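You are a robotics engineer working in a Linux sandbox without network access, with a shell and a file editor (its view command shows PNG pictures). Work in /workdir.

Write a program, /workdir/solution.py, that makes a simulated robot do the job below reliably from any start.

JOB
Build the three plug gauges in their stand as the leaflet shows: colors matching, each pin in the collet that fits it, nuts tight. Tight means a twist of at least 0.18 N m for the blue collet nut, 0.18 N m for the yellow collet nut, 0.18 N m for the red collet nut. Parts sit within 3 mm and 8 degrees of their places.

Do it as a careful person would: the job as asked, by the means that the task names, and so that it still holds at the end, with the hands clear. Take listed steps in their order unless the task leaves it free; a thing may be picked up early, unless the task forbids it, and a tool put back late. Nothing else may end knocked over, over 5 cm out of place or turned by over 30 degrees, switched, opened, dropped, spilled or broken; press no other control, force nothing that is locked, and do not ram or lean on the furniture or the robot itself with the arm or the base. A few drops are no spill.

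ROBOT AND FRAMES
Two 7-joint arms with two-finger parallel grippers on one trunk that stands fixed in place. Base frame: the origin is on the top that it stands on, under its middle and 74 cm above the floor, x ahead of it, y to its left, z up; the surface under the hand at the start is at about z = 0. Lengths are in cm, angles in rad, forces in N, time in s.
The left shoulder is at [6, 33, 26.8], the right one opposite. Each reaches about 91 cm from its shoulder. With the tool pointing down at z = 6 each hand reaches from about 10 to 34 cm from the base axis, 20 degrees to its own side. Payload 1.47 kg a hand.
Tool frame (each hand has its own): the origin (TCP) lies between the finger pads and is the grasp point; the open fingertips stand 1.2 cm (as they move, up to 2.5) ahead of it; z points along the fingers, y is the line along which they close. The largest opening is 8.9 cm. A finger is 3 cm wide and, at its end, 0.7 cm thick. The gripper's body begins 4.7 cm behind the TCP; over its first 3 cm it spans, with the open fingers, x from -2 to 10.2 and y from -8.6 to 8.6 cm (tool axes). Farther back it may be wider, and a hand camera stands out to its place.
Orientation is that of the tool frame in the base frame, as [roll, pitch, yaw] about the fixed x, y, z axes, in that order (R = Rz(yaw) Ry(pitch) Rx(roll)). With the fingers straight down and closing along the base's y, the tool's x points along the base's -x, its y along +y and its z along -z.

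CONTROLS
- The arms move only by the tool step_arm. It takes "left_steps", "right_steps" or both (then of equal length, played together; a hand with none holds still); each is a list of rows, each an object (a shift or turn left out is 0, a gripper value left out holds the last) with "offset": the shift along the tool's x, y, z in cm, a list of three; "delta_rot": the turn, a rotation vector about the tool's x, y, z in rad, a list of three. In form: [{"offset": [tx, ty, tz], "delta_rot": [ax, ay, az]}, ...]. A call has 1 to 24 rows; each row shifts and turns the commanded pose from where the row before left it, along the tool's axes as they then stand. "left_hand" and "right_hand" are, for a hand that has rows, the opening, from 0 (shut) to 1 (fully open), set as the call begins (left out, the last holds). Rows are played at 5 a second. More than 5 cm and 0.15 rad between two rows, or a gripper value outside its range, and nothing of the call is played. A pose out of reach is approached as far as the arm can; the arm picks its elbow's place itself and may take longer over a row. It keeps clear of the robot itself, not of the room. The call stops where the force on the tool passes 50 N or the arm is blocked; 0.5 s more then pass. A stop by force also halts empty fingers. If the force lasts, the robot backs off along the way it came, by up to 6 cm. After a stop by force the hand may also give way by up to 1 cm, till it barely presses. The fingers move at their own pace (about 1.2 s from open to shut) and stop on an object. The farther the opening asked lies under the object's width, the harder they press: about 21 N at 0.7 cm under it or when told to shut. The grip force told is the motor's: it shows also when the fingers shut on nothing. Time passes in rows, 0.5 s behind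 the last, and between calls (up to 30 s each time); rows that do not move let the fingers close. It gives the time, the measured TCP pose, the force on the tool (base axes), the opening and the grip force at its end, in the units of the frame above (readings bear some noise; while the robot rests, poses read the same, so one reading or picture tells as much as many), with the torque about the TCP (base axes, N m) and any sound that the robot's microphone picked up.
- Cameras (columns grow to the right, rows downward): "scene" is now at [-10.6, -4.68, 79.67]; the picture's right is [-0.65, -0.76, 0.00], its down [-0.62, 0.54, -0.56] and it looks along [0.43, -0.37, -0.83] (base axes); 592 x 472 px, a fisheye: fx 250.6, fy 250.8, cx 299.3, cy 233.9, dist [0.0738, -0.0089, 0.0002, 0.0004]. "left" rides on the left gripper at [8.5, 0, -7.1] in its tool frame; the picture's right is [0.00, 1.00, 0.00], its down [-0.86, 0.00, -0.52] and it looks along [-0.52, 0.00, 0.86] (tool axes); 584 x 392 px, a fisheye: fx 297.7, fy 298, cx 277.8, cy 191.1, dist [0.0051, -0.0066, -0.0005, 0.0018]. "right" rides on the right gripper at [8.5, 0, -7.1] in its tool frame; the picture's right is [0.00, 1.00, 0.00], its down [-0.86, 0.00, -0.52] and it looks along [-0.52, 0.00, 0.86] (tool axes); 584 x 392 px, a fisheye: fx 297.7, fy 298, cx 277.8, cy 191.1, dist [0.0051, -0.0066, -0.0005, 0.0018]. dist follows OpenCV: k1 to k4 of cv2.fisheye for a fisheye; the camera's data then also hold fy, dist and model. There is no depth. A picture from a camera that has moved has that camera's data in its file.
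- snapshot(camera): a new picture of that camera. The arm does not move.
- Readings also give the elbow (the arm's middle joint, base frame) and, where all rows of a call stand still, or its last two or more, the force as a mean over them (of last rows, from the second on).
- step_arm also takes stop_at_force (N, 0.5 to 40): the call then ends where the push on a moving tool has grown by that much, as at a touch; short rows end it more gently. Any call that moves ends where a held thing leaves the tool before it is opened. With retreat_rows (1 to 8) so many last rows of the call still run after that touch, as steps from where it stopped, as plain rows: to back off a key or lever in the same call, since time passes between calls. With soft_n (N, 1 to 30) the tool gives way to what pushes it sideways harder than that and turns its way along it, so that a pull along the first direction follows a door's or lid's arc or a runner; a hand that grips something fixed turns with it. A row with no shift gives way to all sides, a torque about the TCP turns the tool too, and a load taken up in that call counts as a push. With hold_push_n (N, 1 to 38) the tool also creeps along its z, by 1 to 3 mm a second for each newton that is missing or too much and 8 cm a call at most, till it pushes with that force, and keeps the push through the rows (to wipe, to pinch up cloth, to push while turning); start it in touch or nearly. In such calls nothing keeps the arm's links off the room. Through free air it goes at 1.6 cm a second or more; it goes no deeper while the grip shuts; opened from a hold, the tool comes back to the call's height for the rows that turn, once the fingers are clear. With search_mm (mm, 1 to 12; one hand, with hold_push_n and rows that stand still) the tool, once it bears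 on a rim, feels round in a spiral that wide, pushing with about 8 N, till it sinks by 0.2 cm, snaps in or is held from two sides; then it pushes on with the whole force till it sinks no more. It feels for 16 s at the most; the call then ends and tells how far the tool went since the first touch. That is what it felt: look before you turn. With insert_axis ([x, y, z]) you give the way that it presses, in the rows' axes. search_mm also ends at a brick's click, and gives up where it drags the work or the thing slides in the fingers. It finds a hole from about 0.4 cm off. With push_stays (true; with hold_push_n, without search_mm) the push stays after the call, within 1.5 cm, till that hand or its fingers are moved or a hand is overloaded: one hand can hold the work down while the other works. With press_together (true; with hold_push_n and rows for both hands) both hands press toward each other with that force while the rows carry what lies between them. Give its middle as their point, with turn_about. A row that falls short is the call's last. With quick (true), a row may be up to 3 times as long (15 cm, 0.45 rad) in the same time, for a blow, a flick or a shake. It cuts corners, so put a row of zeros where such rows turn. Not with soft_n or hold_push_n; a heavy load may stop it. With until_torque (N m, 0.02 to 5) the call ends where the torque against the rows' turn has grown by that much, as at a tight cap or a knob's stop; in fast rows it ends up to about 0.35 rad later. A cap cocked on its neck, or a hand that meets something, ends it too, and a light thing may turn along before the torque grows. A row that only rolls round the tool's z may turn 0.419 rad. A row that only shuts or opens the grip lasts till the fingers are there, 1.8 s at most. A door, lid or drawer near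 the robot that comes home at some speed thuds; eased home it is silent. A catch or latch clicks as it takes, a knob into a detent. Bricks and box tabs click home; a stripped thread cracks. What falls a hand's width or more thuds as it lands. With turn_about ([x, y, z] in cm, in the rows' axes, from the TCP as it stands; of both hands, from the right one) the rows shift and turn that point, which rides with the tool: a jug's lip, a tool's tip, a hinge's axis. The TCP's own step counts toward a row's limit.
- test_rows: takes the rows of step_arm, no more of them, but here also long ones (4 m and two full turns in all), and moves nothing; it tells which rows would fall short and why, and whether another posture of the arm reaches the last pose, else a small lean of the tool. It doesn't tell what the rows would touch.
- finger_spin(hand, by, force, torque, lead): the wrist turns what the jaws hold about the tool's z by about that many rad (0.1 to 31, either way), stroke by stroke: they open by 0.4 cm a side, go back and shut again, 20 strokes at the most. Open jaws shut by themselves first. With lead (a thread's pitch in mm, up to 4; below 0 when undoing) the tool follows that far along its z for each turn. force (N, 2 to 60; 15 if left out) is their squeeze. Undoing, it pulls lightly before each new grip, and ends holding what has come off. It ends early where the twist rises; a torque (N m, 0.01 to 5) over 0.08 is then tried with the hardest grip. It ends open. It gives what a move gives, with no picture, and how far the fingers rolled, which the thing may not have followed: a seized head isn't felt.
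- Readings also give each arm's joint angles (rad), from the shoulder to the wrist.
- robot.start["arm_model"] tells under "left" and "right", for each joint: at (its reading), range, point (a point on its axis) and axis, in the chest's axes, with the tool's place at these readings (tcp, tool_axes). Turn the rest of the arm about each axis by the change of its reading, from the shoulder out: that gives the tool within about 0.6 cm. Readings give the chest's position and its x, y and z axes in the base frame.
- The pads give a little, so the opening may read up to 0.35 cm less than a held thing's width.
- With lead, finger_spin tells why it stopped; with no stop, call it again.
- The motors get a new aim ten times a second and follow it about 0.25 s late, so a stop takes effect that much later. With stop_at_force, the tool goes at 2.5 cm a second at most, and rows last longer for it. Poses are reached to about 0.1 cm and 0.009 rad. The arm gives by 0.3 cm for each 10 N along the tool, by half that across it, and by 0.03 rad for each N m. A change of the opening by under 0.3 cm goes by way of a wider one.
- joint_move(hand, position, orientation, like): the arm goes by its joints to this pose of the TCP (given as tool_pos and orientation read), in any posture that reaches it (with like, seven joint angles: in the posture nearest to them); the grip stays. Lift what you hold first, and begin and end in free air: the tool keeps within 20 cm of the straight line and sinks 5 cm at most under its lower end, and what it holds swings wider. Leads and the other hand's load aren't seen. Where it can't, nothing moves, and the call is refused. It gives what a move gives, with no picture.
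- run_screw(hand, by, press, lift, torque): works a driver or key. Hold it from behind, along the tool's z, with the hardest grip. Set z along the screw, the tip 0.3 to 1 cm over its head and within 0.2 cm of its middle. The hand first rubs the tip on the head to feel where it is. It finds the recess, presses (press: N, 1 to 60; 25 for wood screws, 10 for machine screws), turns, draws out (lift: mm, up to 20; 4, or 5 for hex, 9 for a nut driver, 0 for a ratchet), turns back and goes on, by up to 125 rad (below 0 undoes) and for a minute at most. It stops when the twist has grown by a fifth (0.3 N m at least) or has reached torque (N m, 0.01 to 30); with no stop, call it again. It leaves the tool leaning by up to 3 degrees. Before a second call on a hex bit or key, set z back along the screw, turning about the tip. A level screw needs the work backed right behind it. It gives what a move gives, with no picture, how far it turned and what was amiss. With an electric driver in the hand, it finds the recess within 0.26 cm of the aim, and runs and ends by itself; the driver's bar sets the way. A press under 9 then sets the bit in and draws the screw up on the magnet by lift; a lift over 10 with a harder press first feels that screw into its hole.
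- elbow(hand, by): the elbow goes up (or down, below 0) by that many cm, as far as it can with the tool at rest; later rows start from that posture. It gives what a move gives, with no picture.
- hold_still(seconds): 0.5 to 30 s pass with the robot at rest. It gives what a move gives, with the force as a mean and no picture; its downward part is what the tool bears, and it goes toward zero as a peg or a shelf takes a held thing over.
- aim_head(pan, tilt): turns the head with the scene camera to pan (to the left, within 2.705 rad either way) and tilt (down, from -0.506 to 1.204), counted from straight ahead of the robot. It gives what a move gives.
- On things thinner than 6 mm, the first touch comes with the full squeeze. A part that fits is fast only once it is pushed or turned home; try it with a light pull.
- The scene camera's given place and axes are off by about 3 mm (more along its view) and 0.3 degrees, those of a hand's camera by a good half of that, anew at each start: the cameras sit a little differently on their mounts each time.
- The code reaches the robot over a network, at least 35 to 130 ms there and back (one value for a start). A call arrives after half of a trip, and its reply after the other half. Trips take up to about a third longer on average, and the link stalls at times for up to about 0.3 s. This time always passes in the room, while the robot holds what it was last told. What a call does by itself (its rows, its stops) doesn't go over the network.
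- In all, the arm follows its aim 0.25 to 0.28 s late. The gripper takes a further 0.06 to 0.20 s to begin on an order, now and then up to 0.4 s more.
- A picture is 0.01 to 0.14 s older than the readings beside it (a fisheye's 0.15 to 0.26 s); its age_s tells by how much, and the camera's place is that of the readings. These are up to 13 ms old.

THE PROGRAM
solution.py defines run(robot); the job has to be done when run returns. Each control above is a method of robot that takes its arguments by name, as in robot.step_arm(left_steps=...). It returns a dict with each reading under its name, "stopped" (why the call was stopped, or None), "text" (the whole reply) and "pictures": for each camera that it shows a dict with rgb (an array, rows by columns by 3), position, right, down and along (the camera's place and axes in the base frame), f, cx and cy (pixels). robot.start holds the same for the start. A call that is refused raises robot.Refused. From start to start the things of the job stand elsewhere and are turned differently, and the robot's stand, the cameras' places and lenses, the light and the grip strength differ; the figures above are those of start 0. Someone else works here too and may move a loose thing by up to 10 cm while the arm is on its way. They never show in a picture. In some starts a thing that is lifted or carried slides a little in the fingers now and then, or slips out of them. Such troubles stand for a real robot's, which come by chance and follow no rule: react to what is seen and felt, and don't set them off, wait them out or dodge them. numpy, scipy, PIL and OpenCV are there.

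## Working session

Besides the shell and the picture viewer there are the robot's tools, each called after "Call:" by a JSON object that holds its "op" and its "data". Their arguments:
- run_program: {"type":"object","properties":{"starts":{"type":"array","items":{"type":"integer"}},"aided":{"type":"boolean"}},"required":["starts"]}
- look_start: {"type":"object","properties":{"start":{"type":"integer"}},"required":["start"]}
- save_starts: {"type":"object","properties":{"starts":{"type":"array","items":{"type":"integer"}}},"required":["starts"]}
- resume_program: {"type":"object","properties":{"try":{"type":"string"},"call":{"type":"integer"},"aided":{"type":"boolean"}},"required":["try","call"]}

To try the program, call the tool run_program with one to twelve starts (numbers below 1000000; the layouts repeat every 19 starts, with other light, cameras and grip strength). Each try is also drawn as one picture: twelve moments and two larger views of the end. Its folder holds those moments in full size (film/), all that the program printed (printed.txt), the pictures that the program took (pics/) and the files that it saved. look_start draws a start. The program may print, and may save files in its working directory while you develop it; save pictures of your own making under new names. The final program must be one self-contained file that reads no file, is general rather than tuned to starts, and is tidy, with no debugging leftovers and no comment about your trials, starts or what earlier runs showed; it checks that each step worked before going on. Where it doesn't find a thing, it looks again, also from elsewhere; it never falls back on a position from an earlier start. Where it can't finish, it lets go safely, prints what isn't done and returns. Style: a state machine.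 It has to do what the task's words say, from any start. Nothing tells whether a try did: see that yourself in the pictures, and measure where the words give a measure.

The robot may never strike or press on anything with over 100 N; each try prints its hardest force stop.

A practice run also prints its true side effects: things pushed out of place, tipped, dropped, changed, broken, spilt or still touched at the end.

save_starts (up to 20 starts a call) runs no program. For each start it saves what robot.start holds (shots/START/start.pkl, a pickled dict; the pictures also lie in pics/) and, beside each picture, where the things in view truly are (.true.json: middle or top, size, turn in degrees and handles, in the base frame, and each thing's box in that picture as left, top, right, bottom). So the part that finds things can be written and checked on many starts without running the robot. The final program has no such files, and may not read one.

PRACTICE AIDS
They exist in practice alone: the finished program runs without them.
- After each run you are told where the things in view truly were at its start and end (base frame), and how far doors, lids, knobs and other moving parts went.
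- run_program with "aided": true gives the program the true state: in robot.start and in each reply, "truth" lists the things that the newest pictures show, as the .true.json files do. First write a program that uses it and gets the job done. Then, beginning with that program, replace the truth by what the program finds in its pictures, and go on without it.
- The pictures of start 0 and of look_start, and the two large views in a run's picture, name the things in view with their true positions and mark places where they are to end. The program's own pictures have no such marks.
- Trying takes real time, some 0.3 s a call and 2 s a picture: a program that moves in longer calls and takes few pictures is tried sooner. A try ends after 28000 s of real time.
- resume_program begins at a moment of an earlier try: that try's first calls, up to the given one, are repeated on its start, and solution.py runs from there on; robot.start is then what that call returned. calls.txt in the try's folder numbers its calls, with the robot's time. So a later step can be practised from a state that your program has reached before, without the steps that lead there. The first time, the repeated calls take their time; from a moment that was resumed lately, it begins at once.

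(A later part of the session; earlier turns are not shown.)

```bash
cd /workdir; cat src/35_sight.py src/40_bench.py
```

```text
# ----------------------------------------------------------------------------
# Reading pictures: colours against the table top, footprints and parts
# ----------------------------------------------------------------------------

def lattice(x0, x1, y0, y1, step):
    x, y = np.meshgrid(np.arange(x0, x1 + 1e-6, step), np.arange(y0, y1 + 1e-6, step), indexing="ij")
    return np.stack([x, y, np.zeros_like(x)], axis=-1)


def around(reach):
    """Level shifts of up to this reach."""
    return lattice(-reach, reach, -reach, reach, reach / 5).reshape(-1, 3)


CELL = 0.4
CELLS = lattice(-16, 76, -88, 88, CELL)


class Sight:
    """What a picture shows pixel by pixel: the tints of the parts, and what is not bare table."""

    def __init__(self, view):
        self.view = view
        smooth = cv2.GaussianBlur(view.rgb, (0, 0), 0.6)
        pixels = view.project(lattice(0, 50, -55, 55, 1.5).reshape(-1, 3))
        pixels = pixels[view.inside(pixels)]
        if len(pixels) < 50:
            pixels = view.centre + lattice(-150, 150, -150, 50, 10)[..., :2].reshape(-1, 2)
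        sample = view.sample(smooth, pixels) + 1
        sample = sample[sample[:, 1] >= 0.6 * np.percentile(sample[:, 1], 75)]
        table = np.median(sample[:, 1]) * np.median(sample / sample[:, 1:2], axis=0)
        level = np.log(smooth / table.astype(np.float32) + 0.06)
        red, blue, light = level[..., 0] - level[..., 1], level[..., 2] - level[..., 1], level[..., 1]
        strange = np.maximum.reduce([blue - red / 2, np.abs(red) / 2, -blue / 4]) + np.maximum(-light - 0.6, 0)
        self.strange = ndimage.grey_closing(np.clip((strange - 0.01) / 0.05, 0, 1), 3)
        shares = {"red": np.minimum(red, 0.6 + 2 * blue) / 0.6, "yellow": np.minimum(-blue, 0.8 - red) / 0.5,
                  "blue": np.minimum(blue - red - 0.15, 2 * blue - 0.2) / 0.45}
        self.tints = {name: np.clip(2 * share - 0.5, 0, 1) for name, share in shares.items()}
        other = ndimage.grey_dilation(np.maximum.reduce([light < -1.1, *self.tints.values()]), 5)
        self.tints["steel"] = self.strange * (1 - other)

    def afresh(self):
        """A copy from which things can be struck."""
        sight = copy.copy(self)
        sight.tints = {name: image.copy() for name, image in self.tints.items()}
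        return sight

    def view_of(self, part):
        """The picture in which a loose part's outline is best found: for steel, one without highlights."""
        view = copy.copy(self.view)
        if part.tint == "steel":
            view.rgb = np.dstack([ndimage.grey_opening(view.rgb.mean(axis=2), 7), 40 * self.strange]).astype(np.float32)
        return view

    def at(self, image, points, outside=0.0):
        """The values of one of these images at points in space."""
        pixels = self.view.project(points)
        return np.where(self.view.inside(pixels), self.view.sample(image, pixels), outside)

    def strike(self, tints, solids, pose):
        """Takes a thing that is accounted for out of the pictures of these tints."""
        mask = np.zeros(self.strange.shape, np.uint8)
        for solid in solids:
            points = pose.apply(np.vstack([solid.corners, points_along(solid.starts, solid.ends, 3.0)[0]]))
            points = points[unit(self.view.pose.local(points))[:, 2] > 0.3]
            if len(points) > 2:
                cv2.fillConvexPoly(mask, cv2.convexHull(np.round(self.view.project(points)).astype(np.int32)), 1)
        free = 1 - cv2.dilate(mask, np.ones((5, 5), np.uint8))
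        for tint in tints:
            self.tints[tint] *= free

    def match(self, part, pose, shifts):
        """For a part at each shift: how well its tint fills its outline and no more, and how much is in sight."""
        view, eye = self.view, pose.local(self.view.pose.p)
        middle = pose.apply(part.middle)
        moves = view.project(middle + shifts[:, None]) - view.project(middle)
        shares = []
        for shape, margin in ((part.paint, -0.3), (part.coarse, 0.35)):
            points, outward, _ = shape.edges(eye)
            pixels = view.project(pose.apply(points + margin * outward)) + moves
            inside, tinted = view.inside(pixels), view.sample(self.tints[part.tint], pixels)
            told = np.minimum(1 - view.sample(self.strange, pixels) + tinted, 1)
            shares.append((np.mean(inside * tinted, axis=1), np.mean(inside * told, axis=1)))
        (within, seen), (beyond, seen_beyond) = shares
        return within / np.maximum(seen, 0.75) - beyond / np.maximum(seen_beyond, 0.75), seen


def rate(sights, part, pose, shifts):
    """The shift at which a part fits all the pictures best: its score (to 1), its share in sight, its pose."""
    middle = pose.apply(part.middle)
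    sights = [sight for sight in sights if sight.view.inside(sight.view.project(middle), -20)]
    if not sights:
        return 0.0, 0.0, pose
    scores, seen = np.transpose([sight.match(part, pose, shifts) for sight in sights], (1, 0, 2))
    weights = seen ** 2 / [[np.linalg.norm(sight.view.pose.p - middle)] for sight in sights] + 1e-9
    score = np.average(scores, axis=0, weights=weights)
    best = np.argmax(score - 0.01 * np.linalg.norm(shifts, axis=1))
    return score[best], seen[:, best].max(), pose.shifted(*shifts[best])


def chart(sights, z):
    """A map at a height: 0 where some picture shows bare table through it, 1 where none does, 0.5 if unseen."""
    least = np.min([sight.at(sight.strange, CELLS + [0, 0, z], np.inf) for sight in sights], axis=0)
    return np.where(np.isinf(least), 0.5, least).astype(np.float32)


def find_rectangles(cells, solid, yaws, count=1):
    """Where the foot of a solid stands out best in a map: scores and poses."""
    low, high = solid.corners.min(axis=0), solid.corners.max(axis=0)
    half = np.ceil((np.linalg.norm(solid.corners[:, :2], axis=1).max() + 1.5) / CELL) * CELL
    window = lattice(-half, half, -half, half, CELL)
    scores = []
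    for yaw in yaws:
        local = upright(0, 0, 0, yaw).local(window)
        beyond = np.maximum(low - local, local - high)[..., :2].max(axis=-1)
        inner = np.clip(0.5 - beyond / CELL, 0, 1)
        rim = np.clip(0.5 - (beyond - 1.2) / CELL, 0, 1) - inner
        scores.append(cv2.filter2D(cells, -1, (inner / inner.sum() - rim / rim.sum()).astype(np.float32)))
    score, turns, found = np.max(scores, axis=0), np.argmax(scores, axis=0), []
    for _ in range(count):
        cell = np.unravel_index(score.argmax(), score.shape)
        found.append((score[cell], upright(*CELLS[cell], yaws[turns[cell]])))
        score[np.linalg.norm(CELLS - CELLS[cell], axis=-1) < half / 2] = 0
    return found


def fit_on_table(views, shape, pose, reaches=(6, 4, 3, 2)):
    """Slides and turns a shape till it fits the pictures: its pose and the fit."""
    def moved(x):
        return pose.nudged([x[0], x[1], 0, 0, 0, x[2]])

    fit = Fit(lambda x: [(view, view.pose, shape, moved(x)) for view in views], [0.5, 0.5, 0.05], reaches)
    return moved(fit.x), fit


def fit_part(views, part, pose, freedom, reach=5):
    """Shifts and turns a part about its middle, in the ways that are free, till it fits: its pose and the support."""
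    def moved(x):
        return (pose @ Pose(part.middle)).nudged(x * freedom) @ Pose(-part.middle)

    fit = Fit(lambda x: [(view, view.pose, part.shape, moved(x)) for view in views],
              [0.3, 0.3, 0.1, 0.03, 0.03, 0.15], (reach, min(reach, 4), 3, 2, 2))
    return moved(fit.x), fit.support


# ----------------------------------------------------------------------------
# What is known of the table and the things on it
# ----------------------------------------------------------------------------

class Bench:
    """The places of all things, kept up to date from pictures."""

    def __init__(self, bases):
        self.parts = [part for step in zip(*map(gauge_parts, BORES)) for part in step]
        self.robot = [(Pose(), HEAD_POST)] + [(upright(*base), ARM_BASE) for base in bases]
        self.stand = self.block = self.leaflet = self.top = None
        self.sockets = {}  # colour: y on the stand
        self.holes = {}    # colour of a pin that is in the block: x of its hole
        self.clutter = np.zeros((0, 3))
        self.surfaces = {}

    def socket(self, colour, z=0.0):
        return self.stand @ Pose([0, self.sockets[colour], z])

    def gauge(self, colour):
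        """The parts of one gauge, in the order in which they go in."""
        return [part for part in self.parts if part.colour == colour]

    def in_block(self, part):
        return part.name == "pin" and (self.block is None or part.colour in self.holes)

    def loose(self):
        """The parts that stand or lie about."""
        return [part for part in self.parts if part.pose and not (part.seated or part.held or self.in_block(part))]

    def furniture(self):
        """All that isn't a part, as poses with solids."""
        things = [(self.stand, STAND.body), (self.block, [BLOCK]), (self.leaflet, [LEAFLET])]
        return self.robot + [(pose, solids) for pose, solids in things if pose is not None]

    def under(self, points, things, margin):
        """Which places on the table lie under or beside these things."""
        return np.any([solid.distance(pose.local(points * [1, 1, 0] + [0, 0, 0.1])) < margin
                       for pose, solids in things for solid in solids[-1:] + solids[:1]], axis=0)

    def footing(self, points, perched=False):
        """The points straight under these: on the table, the block, the stand's plate or, if perched, its sockets."""
        points = points * [1, 1, 0]
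        for pose, solid, z in ((self.stand, PLATE, LEVELS[3 if perched else 1]), (self.block, BLOCK, LEVELS[2])):
            if pose is not None:
                points[..., 2] += z * self.under(points, [(pose, [solid])], 0.0)
        return points

    def obstacles(self, without=()):
        """Points on everything that a hand could hit."""
        clouds = [self.clutter]
        for pose, solids in self.furniture():
            for solid in solids:
                if solid not in self.surfaces:
                    self.surfaces[solid] = solid.surface(0.6 if solid.corners[:, 2].max() < 12 else 1.2)
                clouds.append(pose.apply(self.surfaces[solid]))
        clouds += [part.pose.apply(part.points) for part in self.parts
                   if part.pose is not None and not part.held and part not in without]
        return np.vstack(clouds)

    def built(self, parts):
        """Points on these parts as they will stand in the gauges."""
        return np.vstack([np.zeros((0, 3))] + [self.socket(part.colour, part.seat).apply(part.points) for part in parts])

    def free_spots(self, part, count):
        """Open places on the table, near a part and near its socket, each with its cost."""
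        places = CELLS[::5, ::5][ndimage.binary_erosion(self.top, iterations=25)[::5, ::5]]
        things = np.vstack([self.obstacles(without=[part]), self.built(self.parts)])
        room = spatial.cKDTree(things[:, :2]).query(places[:, :2])[0]
        way = sum(np.linalg.norm(places - point, axis=1) for point in (part.pose.p, self.socket(part.colour).p))
        costs = np.maximum(11 - room, 0) + np.maximum(22 - places[:, 0], 0) / 3 + way / 15
        spots = []
        for index in np.argsort(costs)[:np.sum(room > 5)]:
            if len(spots) < count and all(np.linalg.norm(places[index] - spot) > 8 for _, spot in spots):
                spots.append((costs[index], places[index]))
        return spots

    # ---- from the pictures of a survey

    def map_table(self, sights):
        """Finds the table top and all that stands on it; returns the parts that the pictures show."""
        ground = chart(sights, 0.0)
        patches, count = ndimage.label(ndimage.binary_opening(ground < 0.3, np.ones((7, 7))))
        if not count:
            return []
        bare = patches == 1 + np.argmax(np.bincount(patches.ravel())[1:])
        hull = cv2.convexHull(cv2.findNonZero(bare.astype(np.uint8)))
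        self.top = cv2.fillConvexPoly(np.zeros(bare.shape, np.uint8), hull, 1) > 0
        facing = np.radians(np.arange(-44, 45, 2))
        if self.stand is None and not self.find_stand(sights, facing):
            return []
        score, pose = find_rectangles(np.where(self.top, ground, np.float32(0.5)), LEAFLET, facing)[0]
        self.leaflet = pose if score > 0.33 else self.leaflet
        shown = [self.gauge(colour)[2] for colour in self.holes] if self.find_block(sights) else []
        shown += self.find_parts(sights)
        self.find_clutter(sights, ground)
        return shown

    def find_stand(self, sights, yaws):
        """Finds the stand, and which socket has which colour; tells whether it did."""
        score, pose = find_rectangles(chart(sights, 1.2) * self.top, PLATE, yaws)[0]
        if score < 0.6:
            return False
        pose, _ = fit_on_table([sight.view for sight in sights], STAND, pose)
        patch = SWATCH.corners.mean(axis=0) + lattice(-0.3, 0.3, -0.6, 0.6, 0.3)
        shown = {(colour, y): max(sight.at(sight.tints[colour], pose.apply(patch + [0, y, 0])).mean() for sight in sights)
                 for colour in BORES for y in SOCKETS}
        order = max(itertools.permutations(SOCKETS), key=lambda order: sum(shown[pair] for pair in zip(BORES, order)))
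        if sorted(shown[pair] for pair in zip(BORES, order))[1] > 0.3:
            self.stand, self.sockets = pose, dict(zip(BORES, order))
        return self.stand is not None

    def find_clutter(self, sights, ground):
        """Whatever else stands on the table, as the points through which no picture shows the top."""
        known = self.under(CELLS, self.furniture(), 3.0) | (CELLS[..., 0] < 8)
        known |= ~ndimage.binary_erosion(self.top, iterations=5)
        for part in self.parts:
            if part.pose is not None:
                for end in part.pose.apply([[0, 0, 0], part.middle, 2 * part.middle]):
                    known |= np.linalg.norm(CELLS - end * [1, 1, 0], axis=-1) < 3.5
        feet = ndimage.binary_opening((ground > 0.55) & ~known, np.ones((5, 5)))
        near = ndimage.binary_dilation(feet, iterations=14) & self.top & ~known
        self.clutter = np.zeros((0, 3))
        for z in (1.0, 3.5, 6.0, 9.0):
            filled = ndimage.binary_dilation(ndimage.binary_opening((chart(sights, z) > 0.5) & near), iterations=3)
            self.clutter = np.vstack([self.clutter, CELLS[::3, ::3][filled[::3, ::3]] + [0, 0, z + 1]])

    # ---- from any pictures

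    def find_block(self, sights):
        """Finds the pin block again, and which pin is in which hole; tells whether it is in sight."""
        views = [sight.view for sight in sights]
        guesses = [] if self.block is None else [self.block]
        if not guesses or self.fit_block(views, self.block, self.holes)[0] < 0.6:
            cells = np.where(self.top, chart(sights, 2.6), np.float32(0))
            found = find_rectangles(cells, BLOCK, np.radians(np.arange(-180, 0, 4)), 3)
            guesses += [pose for score, pose in found if score > 0.5]
        if not guesses:
            return False
        support, pose = max((self.fit_block(views, guess, {}) for guess in guesses), key=lambda fit: fit[0])
        if support < 0.45:
            return False
        if self.block is None:
            self.holes = dict(zip(BORES, HOLES))
        elif np.cos(pose.yaw - self.block.yaw) < 0:
            pose = pose @ upright(0, 0, 0, np.pi)
        orders = [dict(zip(self.holes, order)) for order in itertools.permutations(self.holes.values())]
        fits = [self.fit_block(views, pose, holes, (2, 2)) for holes in orders]
        best = int(np.argmax([fit[0] for fit in fits]))
        self.block, self.holes = fits[best][1], orders[best]
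        for colour, x in self.holes.items():
            self.gauge(colour)[2].pose = self.block @ Pose([x, 0, HOLE_FLOOR])
        return True

    @staticmethod
    def fit_block(views, pose, holes, reaches=(9, 6, 4, 2, 2)):
        """The best fit of the block in any one of the views: its support and the pose."""
        fits = [fit_on_table([view], block_shape(holes), pose, reaches=reaches) for view in views
                if view.inside(view.project(pose.apply([0, 0, 2.6])))]
        return max(((fit.support * min(fit.seen / 0.8, 1), pose) for pose, fit in fits),
                   key=lambda fit: fit[0], default=(0.0, pose))

    def screened(self, view, shown):
        """The view with the furniture and all parts but those shown marked as hiding things."""
        view = copy.copy(view)
        view.blockers = view.blockers + [(part.pose, part.shape.solids) for part in self.parts
                                         if part.pose is not None and part not in shown]
        if shown:
            view.blockers += self.furniture()
        return view

    def in_gauge(self, part, views):
        """The height of a part's foot if the pictures show it standing in or on its gauge, else None."""
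        seat, views = self.socket(part.colour, part.seat), [self.screened(view, [part]) for view in views]
        fit = best_fit(lambda x: [(view, view.pose, part.shape, seat.shifted(*x)) for view in views], [0.05, 0.05, 2.0],
                       [[0, 0, z] for z in np.arange(-0.45, part.mouth - part.seat + 0.3, 0.45)], (3, 2, 2))
        there = fit.support > 0.55 and fit.seen > 0.2 and np.abs(fit.x[:2]).max() < 0.3
        return part.seat + fit.x[2] if there else None

    def refine(self, sight, part):
        """Sets a part's place on its level from the outline in one picture; returns the fit's support."""
        view = self.screened(sight.view_of(part), [part])
        turning = bool(part.sides) or not standing(part.pose)
        yaws = (0.0, -0.35, 0.35) if part.sides and standing(part.pose) else (0.0,)
        fits = [fit_part([view], part, part.pose @ upright(0, 0, 0, yaw), [1, 1, 0, 0, 0, turning], reach)
                for yaw in yaws for reach in (2, 5)]
        part.pose, support = max(fits, key=lambda fit: fit[1])
        return support

    def identify(self, sights, part):
        """Settles from close pictures how a part rests about where it was seen; tells whether it is there."""
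        places = part.pose.apply(part.middle) + around(1.5)
        spot = np.unique(np.vstack([self.footing(places), self.footing(places, True)]), axis=0)
        sights = self.unexplained(sights, [other for other in self.parts if other is not part and other.pose])
        views = [self.screened(sight.view_of(part), [part]) for sight in sights]

        def rated(poses, bias=0.0):
            fits = [fit_part(views, part, pose, 1) for pose in poses]
            return [(support + rate(sights, part, pose, around(0.1))[0] + bias, pose) for pose, support in fits]

        guesses = self.guesses(sights, part, spot, part.rests())
        found = rated(pose for rank, (score, pose) in enumerate(guesses) if rank < 6 or score > guesses[0][0] - 0.05)
        for _, pose in best_first(found)[:2]:
            found += rated(part.propped(pose), -0.05)
        score, pose = best_first(found + [(0, None)])[0]
        if score > 1.15:
            part.pose, part.doubtful = part.levelled(pose), False
        return score > 1.15

    def unexplained(self, sights, parts):
        """The sights with the furniture and these parts struck from them."""
        sights = [sight.afresh() for sight in sights]
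        for sight in sights:
            for pose, solids in self.furniture() + sight.view.blockers:
                sight.strike(sight.tints if solids == [LEAFLET] else ["steel"], solids, pose)
            for colour in BORES:
                sight.strike([colour], [SWATCH], self.socket(colour))
            for part in parts:
                sight.strike({part.tint, "steel"}, part.shape.solids, part.pose)
        return sights

    def find_parts(self, sights):
        """Confirms the loose parts, and finds anew those that have left their places; returns all that are shown."""
        shown = [part for part in self.parts if part.seated or part.held]
        boxed = [part for part in self.parts if self.in_block(part)]
        sights = self.unexplained(sights, shown + [part for part in boxed if part.pose is not None])

        def accept(part, pose):
            part.pose = pose
            shown.append(part)
            for sight in sights:
                sight.strike({part.tint, "steel"}, part.shape.solids, pose)

        lost = []
        for part in sorted(self.parts, key=lambda part: -len(part.points)):
            if part not in shown + boxed:
                score, seen, pose = (0, 1, None) if part.pose is None else rate(sights, part, part.pose, around(1.0))
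                if score > 0.6:
                    accept(part, pose)
                elif seen > 0.7:
                    lost.append(part)
        for rests, enough in ((1, 0.72), (None, 0.55)):
            for tint in (*BORES, "steel"):
                while any(part.tint == tint for part in lost):
                    spots = self.spots(sights, tint)
                    found = [(*guess, part) for part in lost if part.tint == tint for spot in spots
                             for guess in self.guesses(sights, part, spot, part.rests()[:rests])[:1]]
                    score, pose, part = best_first(found + [(0, None, None)])[0]
                    if score < enough:
                        break
                    part.doubtful |= rests is None
                    accept(part, pose)
                    lost.remove(part)
        for part in lost:
            part.doubtful = True
        return shown

    def spots(self, sights, tint):
        """The patches of the table, the stand and the block over which the pictures agree on a tint."""
        spots = []
        for perched in (False, True):
            floors = self.footing(CELLS, perched)
            points = floors + [0, 0, 0.5 if tint == "steel" else 1.1]
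            tinted = sum(sight.at(sight.tints[tint], points) for sight in sights)
            bare = sum(1 - sight.at(sight.strange, points, 1.0) for sight in sights)
            within = floors[..., 2] == LEVELS[3] if perched else self.top
            patches, count = ndimage.label(ndimage.binary_dilation((tinted > bare + 0.5) & within))
            spots += [floors[patches == k] for k in range(1, count + 1) if 14 <= np.sum(patches == k) <= 500]
        return spots

    @staticmethod
    def guesses(sights, part, spot, rests):
        """How well a part fits a spot in each of these rests, the best first: score and pose."""
        middle, found = spot[len(spot) // 2], []
        for axes in rests:
            score, _, pose = rate(sights, part, part.resting(axes, middle), spot - middle)
            if score > 0.35:
                score, _, pose = rate(sights, part, pose, around(0.6))
                found.append((score, pose))
        return best_first(found)
```

```bash
cd /workdir; cat src/50_plan.py; sed -n 1,260p src/60_job.py
```

```text
# ----------------------------------------------------------------------------
# Planning: how to hold a part, with which arm, and along which way
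# ----------------------------------------------------------------------------

Way = collections.namedtuple("Way", "cost arm pose tool opening targets")
PAD = lattice(-1.4, 1.4, -2.4, 1.0, 0.1).reshape(-1, 3)[:, [0, 2, 1]]  # places on a pad, from the middle of its tip


def lean_cost(lean):
    return abs(lean) * (2 + 4 * abs(lean))


STYLES = sorted((lean_cost(lean) + 2 * abs(aside) + 2 * (SLACK - slack), lean, aside, slack)
                for lean in (0.0, -0.25, 0.25, -0.5, 0.5, 0.75, 1.0) for aside in (0, -1, 1) for slack in (SLACK, 0.8))


def lowest(pose, boxes):
    """The height of the lowest corner of boxes that ride on a pose."""
    return pose.p[2] + np.minimum(boxes[:, 0::2] * pose.R[2], boxes[:, 1::2] * pose.R[2]).sum(axis=1).min()


def clearance(points, poses, boxes, floor=0.0):
    """The least gap from boxes that ride on the poses to the points, up to ROOMY; 0 if they meet the floor."""
    low, high = boxes[:, 0::2], boxes[:, 1::2]
    least = ROOMY
    for pose in poses:
        bottom = lowest(pose, boxes)
        if bottom < floor + 0.03 or least == 0:
            return 0.0
        local = pose.local(points[points[:, 2] > max(bottom - least, floor + 0.05)])
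        local = local[np.all((local > low.min(axis=0) - least) & (local < high.max(axis=0) + least), axis=1), None]
        gaps = np.maximum(np.maximum(low - local, local - high), 0)
        least = np.sqrt(np.sum(gaps * gaps, axis=2).min(initial=least ** 2))
    return least


def densely(path):
    """The poses of a path with others close together between them."""
    for start, goal in zip(path, path[1:]):
        step = np.r_[goal.p - start.p, rotvec(goal.R @ start.R.T)]
        for share in spaced(np.linalg.norm(step[:3]) + 10 * np.linalg.norm(step[3:]), 2.0):
            yield start.nudged(step * share)


def effort(arm, part, tool, opening, obstacles, floor=0.0):
    """What it costs an arm to come down to a pose from above; inf if it can't."""
    cost = arm.strain(tool) + arm.strain(tool.shifted(z=10)) / 2 + 0.3 * abs(np.sin(tool.yaw))
    if np.isinf(cost):
        return cost
    gap = min(clearance(obstacles, densely([tool, tool.shifted(z=14)]), hand_boxes(opening), floor),
              arm.forearm_gap(tool, obstacles))
    tried = sum(np.linalg.norm((tool.p - other.p)[:2]) < 3 and tool.angle_to(other) < 0.6 for other in part.tried)
    return cost + 2 / gap - 2 / ROOMY + 3 * tried if gap > 0.25 else np.inf


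def grips(part, pose, lean, aside):
    """The tool poses with this lean whose pads bear well on a part and clear its floor, each with its cost."""
    if standing(pose):
        yaws = pose.yaw + np.linspace(0, 2 * np.pi, part.sides or 24, endpoint=False)
    else:
        yaws = heading(pose) + np.arange(4) * np.pi / 2
    for yaw in yaws:
        axes = tool_down(0, 0, 0, yaw, lean).R
        axis = pose.R[:, 2] @ axes
        on_pad = PAD[:, None] + (np.linspace(*part.zone, 25)[:, None] - part.pinch) * axis
        contact = np.ptp(part.zone) * np.mean((np.abs(on_pad[..., 0]) < 1.42) & (on_pad[..., 2] < -0.05), axis=1)
        tips = pose.apply([0, 0, part.pinch]) + axes[:, 1] * axis[1] * (part.middle[2] - part.pinch) - PAD @ axes.T
        costs = 6 * np.maximum(0.8 - contact, 0) + np.linalg.norm(PAD - [aside, 0, -1], axis=1) + 3 * abs(axis[1])
        costs[(contact < 0.3) | (tips[:, 2] - 1.5 * abs(axes[2, 0]) < part.floor(pose) + 0.1)] = np.inf
        tool = Pose(tips[costs.argmin()], axes)
        if np.isfinite(costs.min()):
            yield costs.min(), tool @ Pose([0, 0, -fingertips(part.width(pose.inverse() @ tool))])


def deepest(bench, part, hold):
    """How low a held part's foot goes before the fingers meet its gauge; None if it doesn't get in."""
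    seat, boxes = bench.socket(part.colour), hand_boxes(part.width(hold))
    below = [other for other in bench.gauge(part.colour) if other.seated]
    points = np.vstack([bench.built(below), seat.apply(column(4.0, 1.2, 3.8).surface(0.4))])
    for z in np.arange(part.seat, part.mouth - 0.5, 0.1):
        if clearance(points, densely([seat.at_height(z) @ hold, seat.at_height(part.mouth) @ hold]), boxes) > 0.1:
            return z
    return None


def seatings(bench, arm, part, hold):
    """The poses in which a part held so can go into its gauge, the best first, each with its cost."""
    depth = None if abs(hold.lean) > 1.7 else deepest(bench, part, hold)
    if depth is None:
        return []
    obstacles = bench.obstacles(without=[other for other in bench.gauge(part.colour) if other.seated] + [part])
    found = []
    for yaw in np.linspace(0, 2 * np.pi, part.sides or 24, endpoint=False):
        target = bench.socket(part.colour, depth) @ upright(0, 0, 0, yaw)
        cost = effort(arm, part, target @ hold, part.width(hold) + SLACK, obstacles)
        if np.isfinite(cost):
            found.append((cost + lean_cost(hold.lean), target))
    return cheapest_first(found)


def resting_leans(part, hold):
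    """The tool's leans at which a part held so can be put down, each with the cost of that rest."""
    lying = np.pi / 2 - part.slope
    rests = ((0.0, 8 * (part.name == "pin")), (lying, 2), (-lying, 2), (np.pi, 15))
    return [(wrap(hold.lean + tilt), cost) for tilt, cost in rests if -0.6 < wrap(hold.lean + tilt) < 1.15]


def set_downs(bench, arm, part, hold):
    """The poses in which a part held so can be put on an open place of the table, the best first."""
    obstacles, opening, found = bench.obstacles(without=[part]), part.width(hold) + SLACK, []
    for (far, spot), (lean, rest) in itertools.product(bench.free_spots(part, 6), resting_leans(part, hold)):
        for yaw in np.linspace(0, 2 * np.pi, 12, endpoint=False):
            target = part.resting(tool_down(0, 0, 0, yaw, lean).R @ hold.R.T, spot)
            drop = max(0.15 - lowest(target @ hold, hand_boxes(part.width(hold))), 0)
            target = target.shifted(z=drop)
            cost = effort(arm, part, target @ hold, min(opening, MAX_OPENING), obstacles)
            if np.isfinite(cost) and drop < 1.0:
                found.append((cost + far + rest + lean_cost(lean) + 5 * drop, target))
    return [target for _, target in cheapest_first(found)]


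def ways(bench, arms, part, pose, obstacles, due=True, styles=STYLES):
    """The ways to take a part, about the best first. One with no targets only serves to put it down elsewhere."""
    waiting, seats = [], {}
    for least, lean, aside, slack in styles:
        waiting = cheapest_first(waiting)
        while waiting and waiting[0].cost < least + 1:
            yield waiting.pop(0)
        for aspect, arm in itertools.product(part.aspects(pose), arms):
            for cost, tool in grips(part, aspect, lean, aside):
                hold = aspect.inverse() @ tool
                opening = min(part.width(hold) + slack, MAX_OPENING)
                cost += least + effort(arm, part, tool, opening, obstacles, part.floor(pose))
                cost += np.linalg.norm(tool.p - arm.pose.p) / 80 + tool.angle_to(arm.pose) / 20
                if np.isinf(cost):
                    continue
                key = (arm, *np.round([hold.lean, hold.p[2], part.width(hold)], 1))
                if key not in seats:
                    seats[key] = seatings(bench, arm, part, hold)[:4] if due else []
                if seats[key]:
                    waiting.append(Way(cost + seats[key][0][0], arm, aspect, tool, opening, [t for _, t in seats[key]]))
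                rest = min((rest + lean_cost(lean) for lean, rest in resting_leans(part, hold)), default=30)
                waiting.append(Way(cost + rest + 20 * due, arm, aspect, tool, opening, []))
    yield from cheapest_first(waiting)


def course(arm, start, goal, nearest=22, straight=True, step=8.0):
    """Poses from start to goal, with a leaning hand brought upright for the way if so asked."""
    first, last = (tool_down(*pose.p, pose.yaw) if straight and abs(pose.lean) > 0.55 else pose
                   for pose in (start, goal))
    return [start] + [first] * (first is not start) + arm.sweep(first, last, nearest, step) + [goal] * (last is not goal)


def raised(path, boxes, obstacles, margin, floor):
    """A path with its poses lifted as far as it takes to keep a margin from all things; None if that doesn't help."""
    lifts = []
    for leg in zip(path, path[1:]):
        poses = list(densely(leg))
        lifts.append(next((z for z in np.arange(0, 26, 1.0)
                           if min(lowest(pose, boxes) for pose in poses) + z > floor
                           and clearance(obstacles, [pose.shifted(z=z) for pose in poses], boxes) >= margin), None))
        if lifts[-1] is None:
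            return None
    lifts = np.maximum(lifts[:1] + lifts, lifts + lifts[-1:])
    lifts = np.minimum(np.maximum.accumulate(lifts), np.maximum.accumulate(lifts[::-1])[::-1])
    return [pose.shifted(z=lift) for pose, lift in zip(path, lifts)]


def route(arm, goal, boxes, obstacles, laden, then=()):
    """A free way to goal that the arm can follow, and on through the poses `then`; None if there is none."""
    start = arm.pose
    end = goal.at_height(min(goal.p[2], start.p[2])) if laden else goal
    leaning = max(abs(start.lean), abs(goal.lean)) > 0.55
    for height, nearest in ((0, 22), (0, 30), (20, 22), (30, 26)):
        first, last = (pose.at_height(max(pose.p[2], height)) for pose in (start, end))
        for straight in (True, False)[:1 + leaning]:
            path = course(arm, first, last, nearest, straight, 4.0 if laden else 8.0)
            path = raised(path, boxes, obstacles, 1.4, LIFT - 0.4) or raised(path, boxes, obstacles, 0.4, LIFT - 0.4)
            if path and arm.reaches(path + [goal, *then]):
                return path + [goal]
    return None


# ----------------------------------------------------------------------------
# The job, as a state machine: each state returns the next one
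# ----------------------------------------------------------------------------

class Job:
    def __init__(self, robot):
        self.link = Link(robot)
        self.arms = [Arm(self.link, name) for name in ("left", "right")]
        self.bench = Bench([arm.base for arm in self.arms])
        self.calibrated = False
        self.hemmed = []    # parts that are to be moved before the gauges rise beside them
        self.tight = set()
        self.setbacks = 0
        self.arm = None     # the arm at work
        self.part = None    # the part that it works on
        self.hold = None    # the tool's pose in that part's frame
        self.target = None  # the part's frame where it is to go

    def run(self):
        state = self.survey
        while state:
            try:
                state = state()
            except Trouble as trouble:
                print(f"{state.__name__}{f' ({self.part})' if self.part else ''}: {trouble}")
                self.setbacks += 1
                state = self.recover if self.setbacks < 4 * PATIENCE else self.finish
        self.report()

    # ---- moving and looking

    @property
    def laden(self):
        return self.part is not None and self.part.held

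    def route(self, arm, goal, opening=None, then=()):
        """A free way for a hand with what it holds."""
        boxes = hand_boxes(max(arm.opening, opening or 0))
        if self.laden and arm is self.arm:
            points = self.hold.local(self.part.corners)
            boxes = np.vstack([boxes, np.column_stack([points.min(axis=0), points.max(axis=0)]).ravel()])
        return route(arm, goal, boxes, self.bench.obstacles(), self.laden and arm is self.arm, then)

    def travel(self, arm, goal, opening=None, then=()):
        """Goes to goal if there is a free way, and tells whether there was."""
        path = self.route(arm, goal, opening, then)
        if path:
            arm.move(path, stride=2.5 if self.laden else 4.0, opening=opening)
        return bool(path)

    def park(self, arm):
        rest = arm.stance(27, 0.4, 36, 1.1, 0.45)
        if np.linalg.norm(arm.pose.p - rest.p) > 3 and (self.bench.stand is None or not self.travel(arm, rest)):
            high = arm.pose.at_height(max(arm.pose.p[2], 34))
            arm.move(course(arm, high, rest))
        arm.straighten()

    def use(self, arm):
        """Makes room for an arm to work."""
        for other in self.arms:
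            if other is not arm:
                self.park(other)
        self.arm = arm

    def look_around(self, place):
        """Pictures of a place from up to three sides."""
        obstacles, stops = self.bench.obstacles(), {}
        for arm in self.arms:
            tools = [tool_down(*place[:2], max(place[2] + 10, 17), yaw) @ Pose([5, 0, 0])
                     for yaw in np.linspace(0, 2 * np.pi, 12, endpoint=False)]
            stops[arm] = cheapest_first((effort(arm, self.part, tool, 6.0, obstacles), tool) for tool in tools)
        views = []
        for arm in sorted(self.arms, key=lambda arm: sum(min(cost, 10) for cost, _ in stops[arm])):
            for cost, tool in stops[arm]:
                if len(views) < 3 and cost < 10 and all(tool.angle_to(view.tool) > 1.5 for view in views):
                    self.use(arm)
                    if self.travel(arm, tool, 6.0):
                        views.append(arm.look())
            if len(views) > 1:
                break
        return [Sight(view) for view in views]

    def stand_over(self, z, opening, stroke=0.0):
        """Brings a hand that can turn back by stroke over the part's gauge; returns its pose at this height."""
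        bench, part = self.bench, self.part
        obstacles, spot = bench.obstacles(without=bench.gauge(part.colour)), bench.socket(part.colour).p
        options = []
        for arm, yaw in itertools.product(self.arms, np.linspace(0, 2 * np.pi, 24, endpoint=False)):
            tools = [tool_down(*spot[:2], z, yaw - stroke * share) for share in spaced(stroke, 0.45)]
            cost = max(effort(arm, part, tool, opening, obstacles) for tool in tools)
            if cost < 15:
                options.append((cost + (tools[0].angle_to(arm.pose) / 3 if arm is self.arm else 1.5), arm, tools))
        for _, arm, tools in cheapest_first(options)[:12]:
            self.use(arm)
            if self.travel(arm, tools[0].shifted(z=5), opening, tools):
                return tools[0]
        raise Trouble("no arm can get over it")

    def toil(self, part, gone=(), built=()):
        """How hard it would be to lift a part, with some parts gone from their places and some built in."""
        obstacles = np.vstack([self.bench.obstacles(without=[part, *gone]), self.bench.built(built)])
        return next(ways(self.bench, self.arms, part, part.pose, obstacles, due=False), [np.inf])[0]

    # ---- states: finding things

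    def survey(self):
        """Looks over the whole table, from more places as long as something is missing."""
        bench = self.bench
        self.part = None
        for arm in sorted(self.arms, key=lambda arm: -arm.side * arm.pose.p[1]):
            self.park(arm)
        self.link("aim_head", pan=0, tilt=1.2)
        self.link("hold_still", seconds=0.5)
        views = [View(self.link("snapshot", camera="scene")["pictures"]["scene"])] + [arm.look() for arm in self.arms]
        for stance in ((31, -0.8, 36, 0.8, 0.4), (42, -0.45, 36, 1.6, 0.4), (26, -1.25, 36, 1.0, 0.45),
                       (27, 1.2, 36, 1.2, 0.45)):
            for arm in self.arms:
                path = arm.sweep(arm.pose, arm.stance(*stance))
                if arm.reaches(path):
                    arm.move(path, opening=MAX_OPENING)
                    views.append(arm.look())
                    self.park(arm)
            shown = bench.map_table([Sight(view) for view in views])
            if all(part in shown and part.setbacks < 2 or part.seated for part in bench.parts):
                break
        if bench.stand is None:
            print("The stand is not to be seen.")
            return self.finish
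        return self.choose if self.calibrated else self.calibrate

    def calibrate(self):
        """Finds how each hand's camera sits on its mount, from pictures of the stand from all sides."""
        bench = self.bench
        for arm in sorted(self.arms, key=lambda arm: -arm.polar(bench.stand.p)[0]):
            self.use(arm)
            bearing, views = arm.polar(bench.stand.p)[1], []
            for swivel, z in ((0.9, 20), (2.3, 14), (3.9, 20), (5.3, 14)):
                if self.travel(arm, tool_down(*bench.stand.p[:2], z, bearing + arm.side * swivel)):
                    views.append(bench.screened(arm.look(), []))
            if len(views) < 2:
                continue

            def arrange(x):
                stand = bench.stand.nudged([x[0], x[1], 0, 0, 0, x[2]])
                return [(view, view.tool @ arm.mount.nudged(x[3:]), STAND, stand) for view in views]

            fit = Fit(arrange, [1, 1, 0.05] + [0.2] * 3 + [0.004] * 3, (8, 6, 5, 4, 3, 2, 2))
            if fit.support < 0.6:
                bench.stand = None
                raise Trouble("the stand does not fit its pictures")
            bench.stand, arm.mount = arrange(fit.x)[0][3], arm.mount.nudged(fit.x[3:])
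        self.calibrated = True
        for part in bench.loose():
            step = bench.parts.index(part)
            if self.toil(part, bench.parts[:step], bench.parts[:step]) > max(14, self.toil(part) + 3):
                self.hemmed.append(part)
        return self.choose

    def choose(self):
        """Takes up the next step of the leaflet that is still to do."""
        bench = self.bench
        self.hemmed = [part for part in self.hemmed if part.setbacks < 3]
        for part in self.hemmed + bench.parts:
            gauge = bench.gauge(part.colour)
            ready = part in self.hemmed or all(earlier.seated for earlier in gauge[:gauge.index(part)])
            if ready and part.setbacks < PATIENCE:
                self.part = part
                if not part.seated:
                    return self.examine if part.pose is None or part.doubtful else self.approach
                if part.name == "nut" and part not in self.tight:
                    return self.tighten
        self.part = None
        return self.finish

    def examine(self):
        """Looks from close by at a part that may have fallen; if it is missing, wherever it could be."""
        bench, part = self.bench, self.part
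        if bench.in_block(part):
            raise Trouble("the pin block is not to be seen")
        socket = bench.socket(part.colour, part.seat)
        leads = part.leads + [socket.p] + list(lattice(14, 46, -54, 54, 27).reshape(-1, 3))
        for _ in range(len(leads) + 3):
            if part.pose is None and not leads:
                break
            place = leads.pop(0) if part.pose is None else part.pose.apply(part.middle)
            sights = self.look_around(place)
            if sights and part not in self.hemmed and np.linalg.norm((place - socket.p)[:2]) < 4:
                z = bench.in_gauge(part, [sight.view for sight in sights])
                if z is not None:
                    part.pose, part.doubtful = socket.at_height(z), False
                    part.seated = part.name == "nut" and z < part.seat + 0.3
                    return self.choose if part.name == "nut" else self.press if z < part.mouth - 0.5 else self.approach
            if sights:
                bench.find_parts(sights)
            if part.pose is not None and np.linalg.norm((part.pose.apply(part.middle) - place)[:2]) < 6:
                if sights and bench.identify(sights, part):
                    return self.approach
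                part.pose = None
        part.setbacks += PATIENCE // 3
        raise Trouble("it is nowhere to be seen")

    # ---- states: taking a part

    def plan(self):
        """Picks the arm and the grip for the part, and goes to hover over it; tells whether there is a way."""
        bench, part, failed = self.bench, self.part, []
        for way in ways(bench, self.arms, part, part.pose, bench.obstacles(without=[part]), part not in self.hemmed):
            if len(failed) > 24 or any(way.arm is other.arm and way.tool.angle_to(other.tool) < 0.4
                                       and bool(way.targets) >= bool(other.targets) for other in failed):
                continue
            self.use(way.arm)
            hold, hover = way.pose.inverse() @ way.tool, way.tool.shifted(z=12)
            path = self.route(way.arm, hover, way.opening, [way.tool])
            onward = [course(way.arm, hover, target.at_height(part.mouth + 2) @ hold, step=20) + [target @ hold]
                      for target in way.targets]
            if path and (not onward or any(way.arm.reaches(path + [way.tool] + poses) for poses in onward)):
                part.pose, self.hold = way.pose, hold
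                way.arm.move(path, opening=way.opening)
                return True
            failed.append(way if path else way._replace(targets=[]))
        return False

    def make_room(self):
        """For a part that no arm can take: has a loose part beside it moved first, if that helps."""
        part = self.part
        gaps = {other: np.linalg.norm(other.pose.p - part.pose.p) for other in self.bench.loose()}
        near = [other for other, gap in gaps.items() if other is not part and gap < 15 and other.setbacks < 2]
        if part in self.hemmed:
            self.hemmed.remove(part)
        elif near and self.toil(part, near) < self.toil(part):
            self.hemmed.append(min(near, key=lambda other: (self.toil(part, [other]), gaps[other])))
        else:
            raise Trouble("no arm can take it")
        part.setbacks += 1
        return self.choose

    def locate(self):
        """Looks at the part from the working hand; it, or anything else, may have been moved."""
        bench, part = self.bench, self.part
        sight = Sight(self.arm.look())
        shown = bench.find_parts([sight])
        if bench.in_block(part):
            if not bench.find_block([sight]):
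                raise Trouble("the pin block is not where it was")
        elif bench.refine(sight, part) < (0.45 if part in shown else 0.7):
            raise Trouble("it is not where it was")

    def over_top(self, gap):
        """The tool's pose for the grip, lifted till the fingertips are this far over the part."""
        pick = self.part.pose @ self.hold
        top = self.part.pose.apply(self.part.corners)[:, 2].max()
        return pick.shifted(z=top + gap - lowest(pick, hand_boxes(self.arm.opening)))

    def approach(self):
        """Comes down over the part with a look from high and one from low, and starts anew if it has moved."""
        part = self.part
        for _ in range(6):
            if not self.plan():
```

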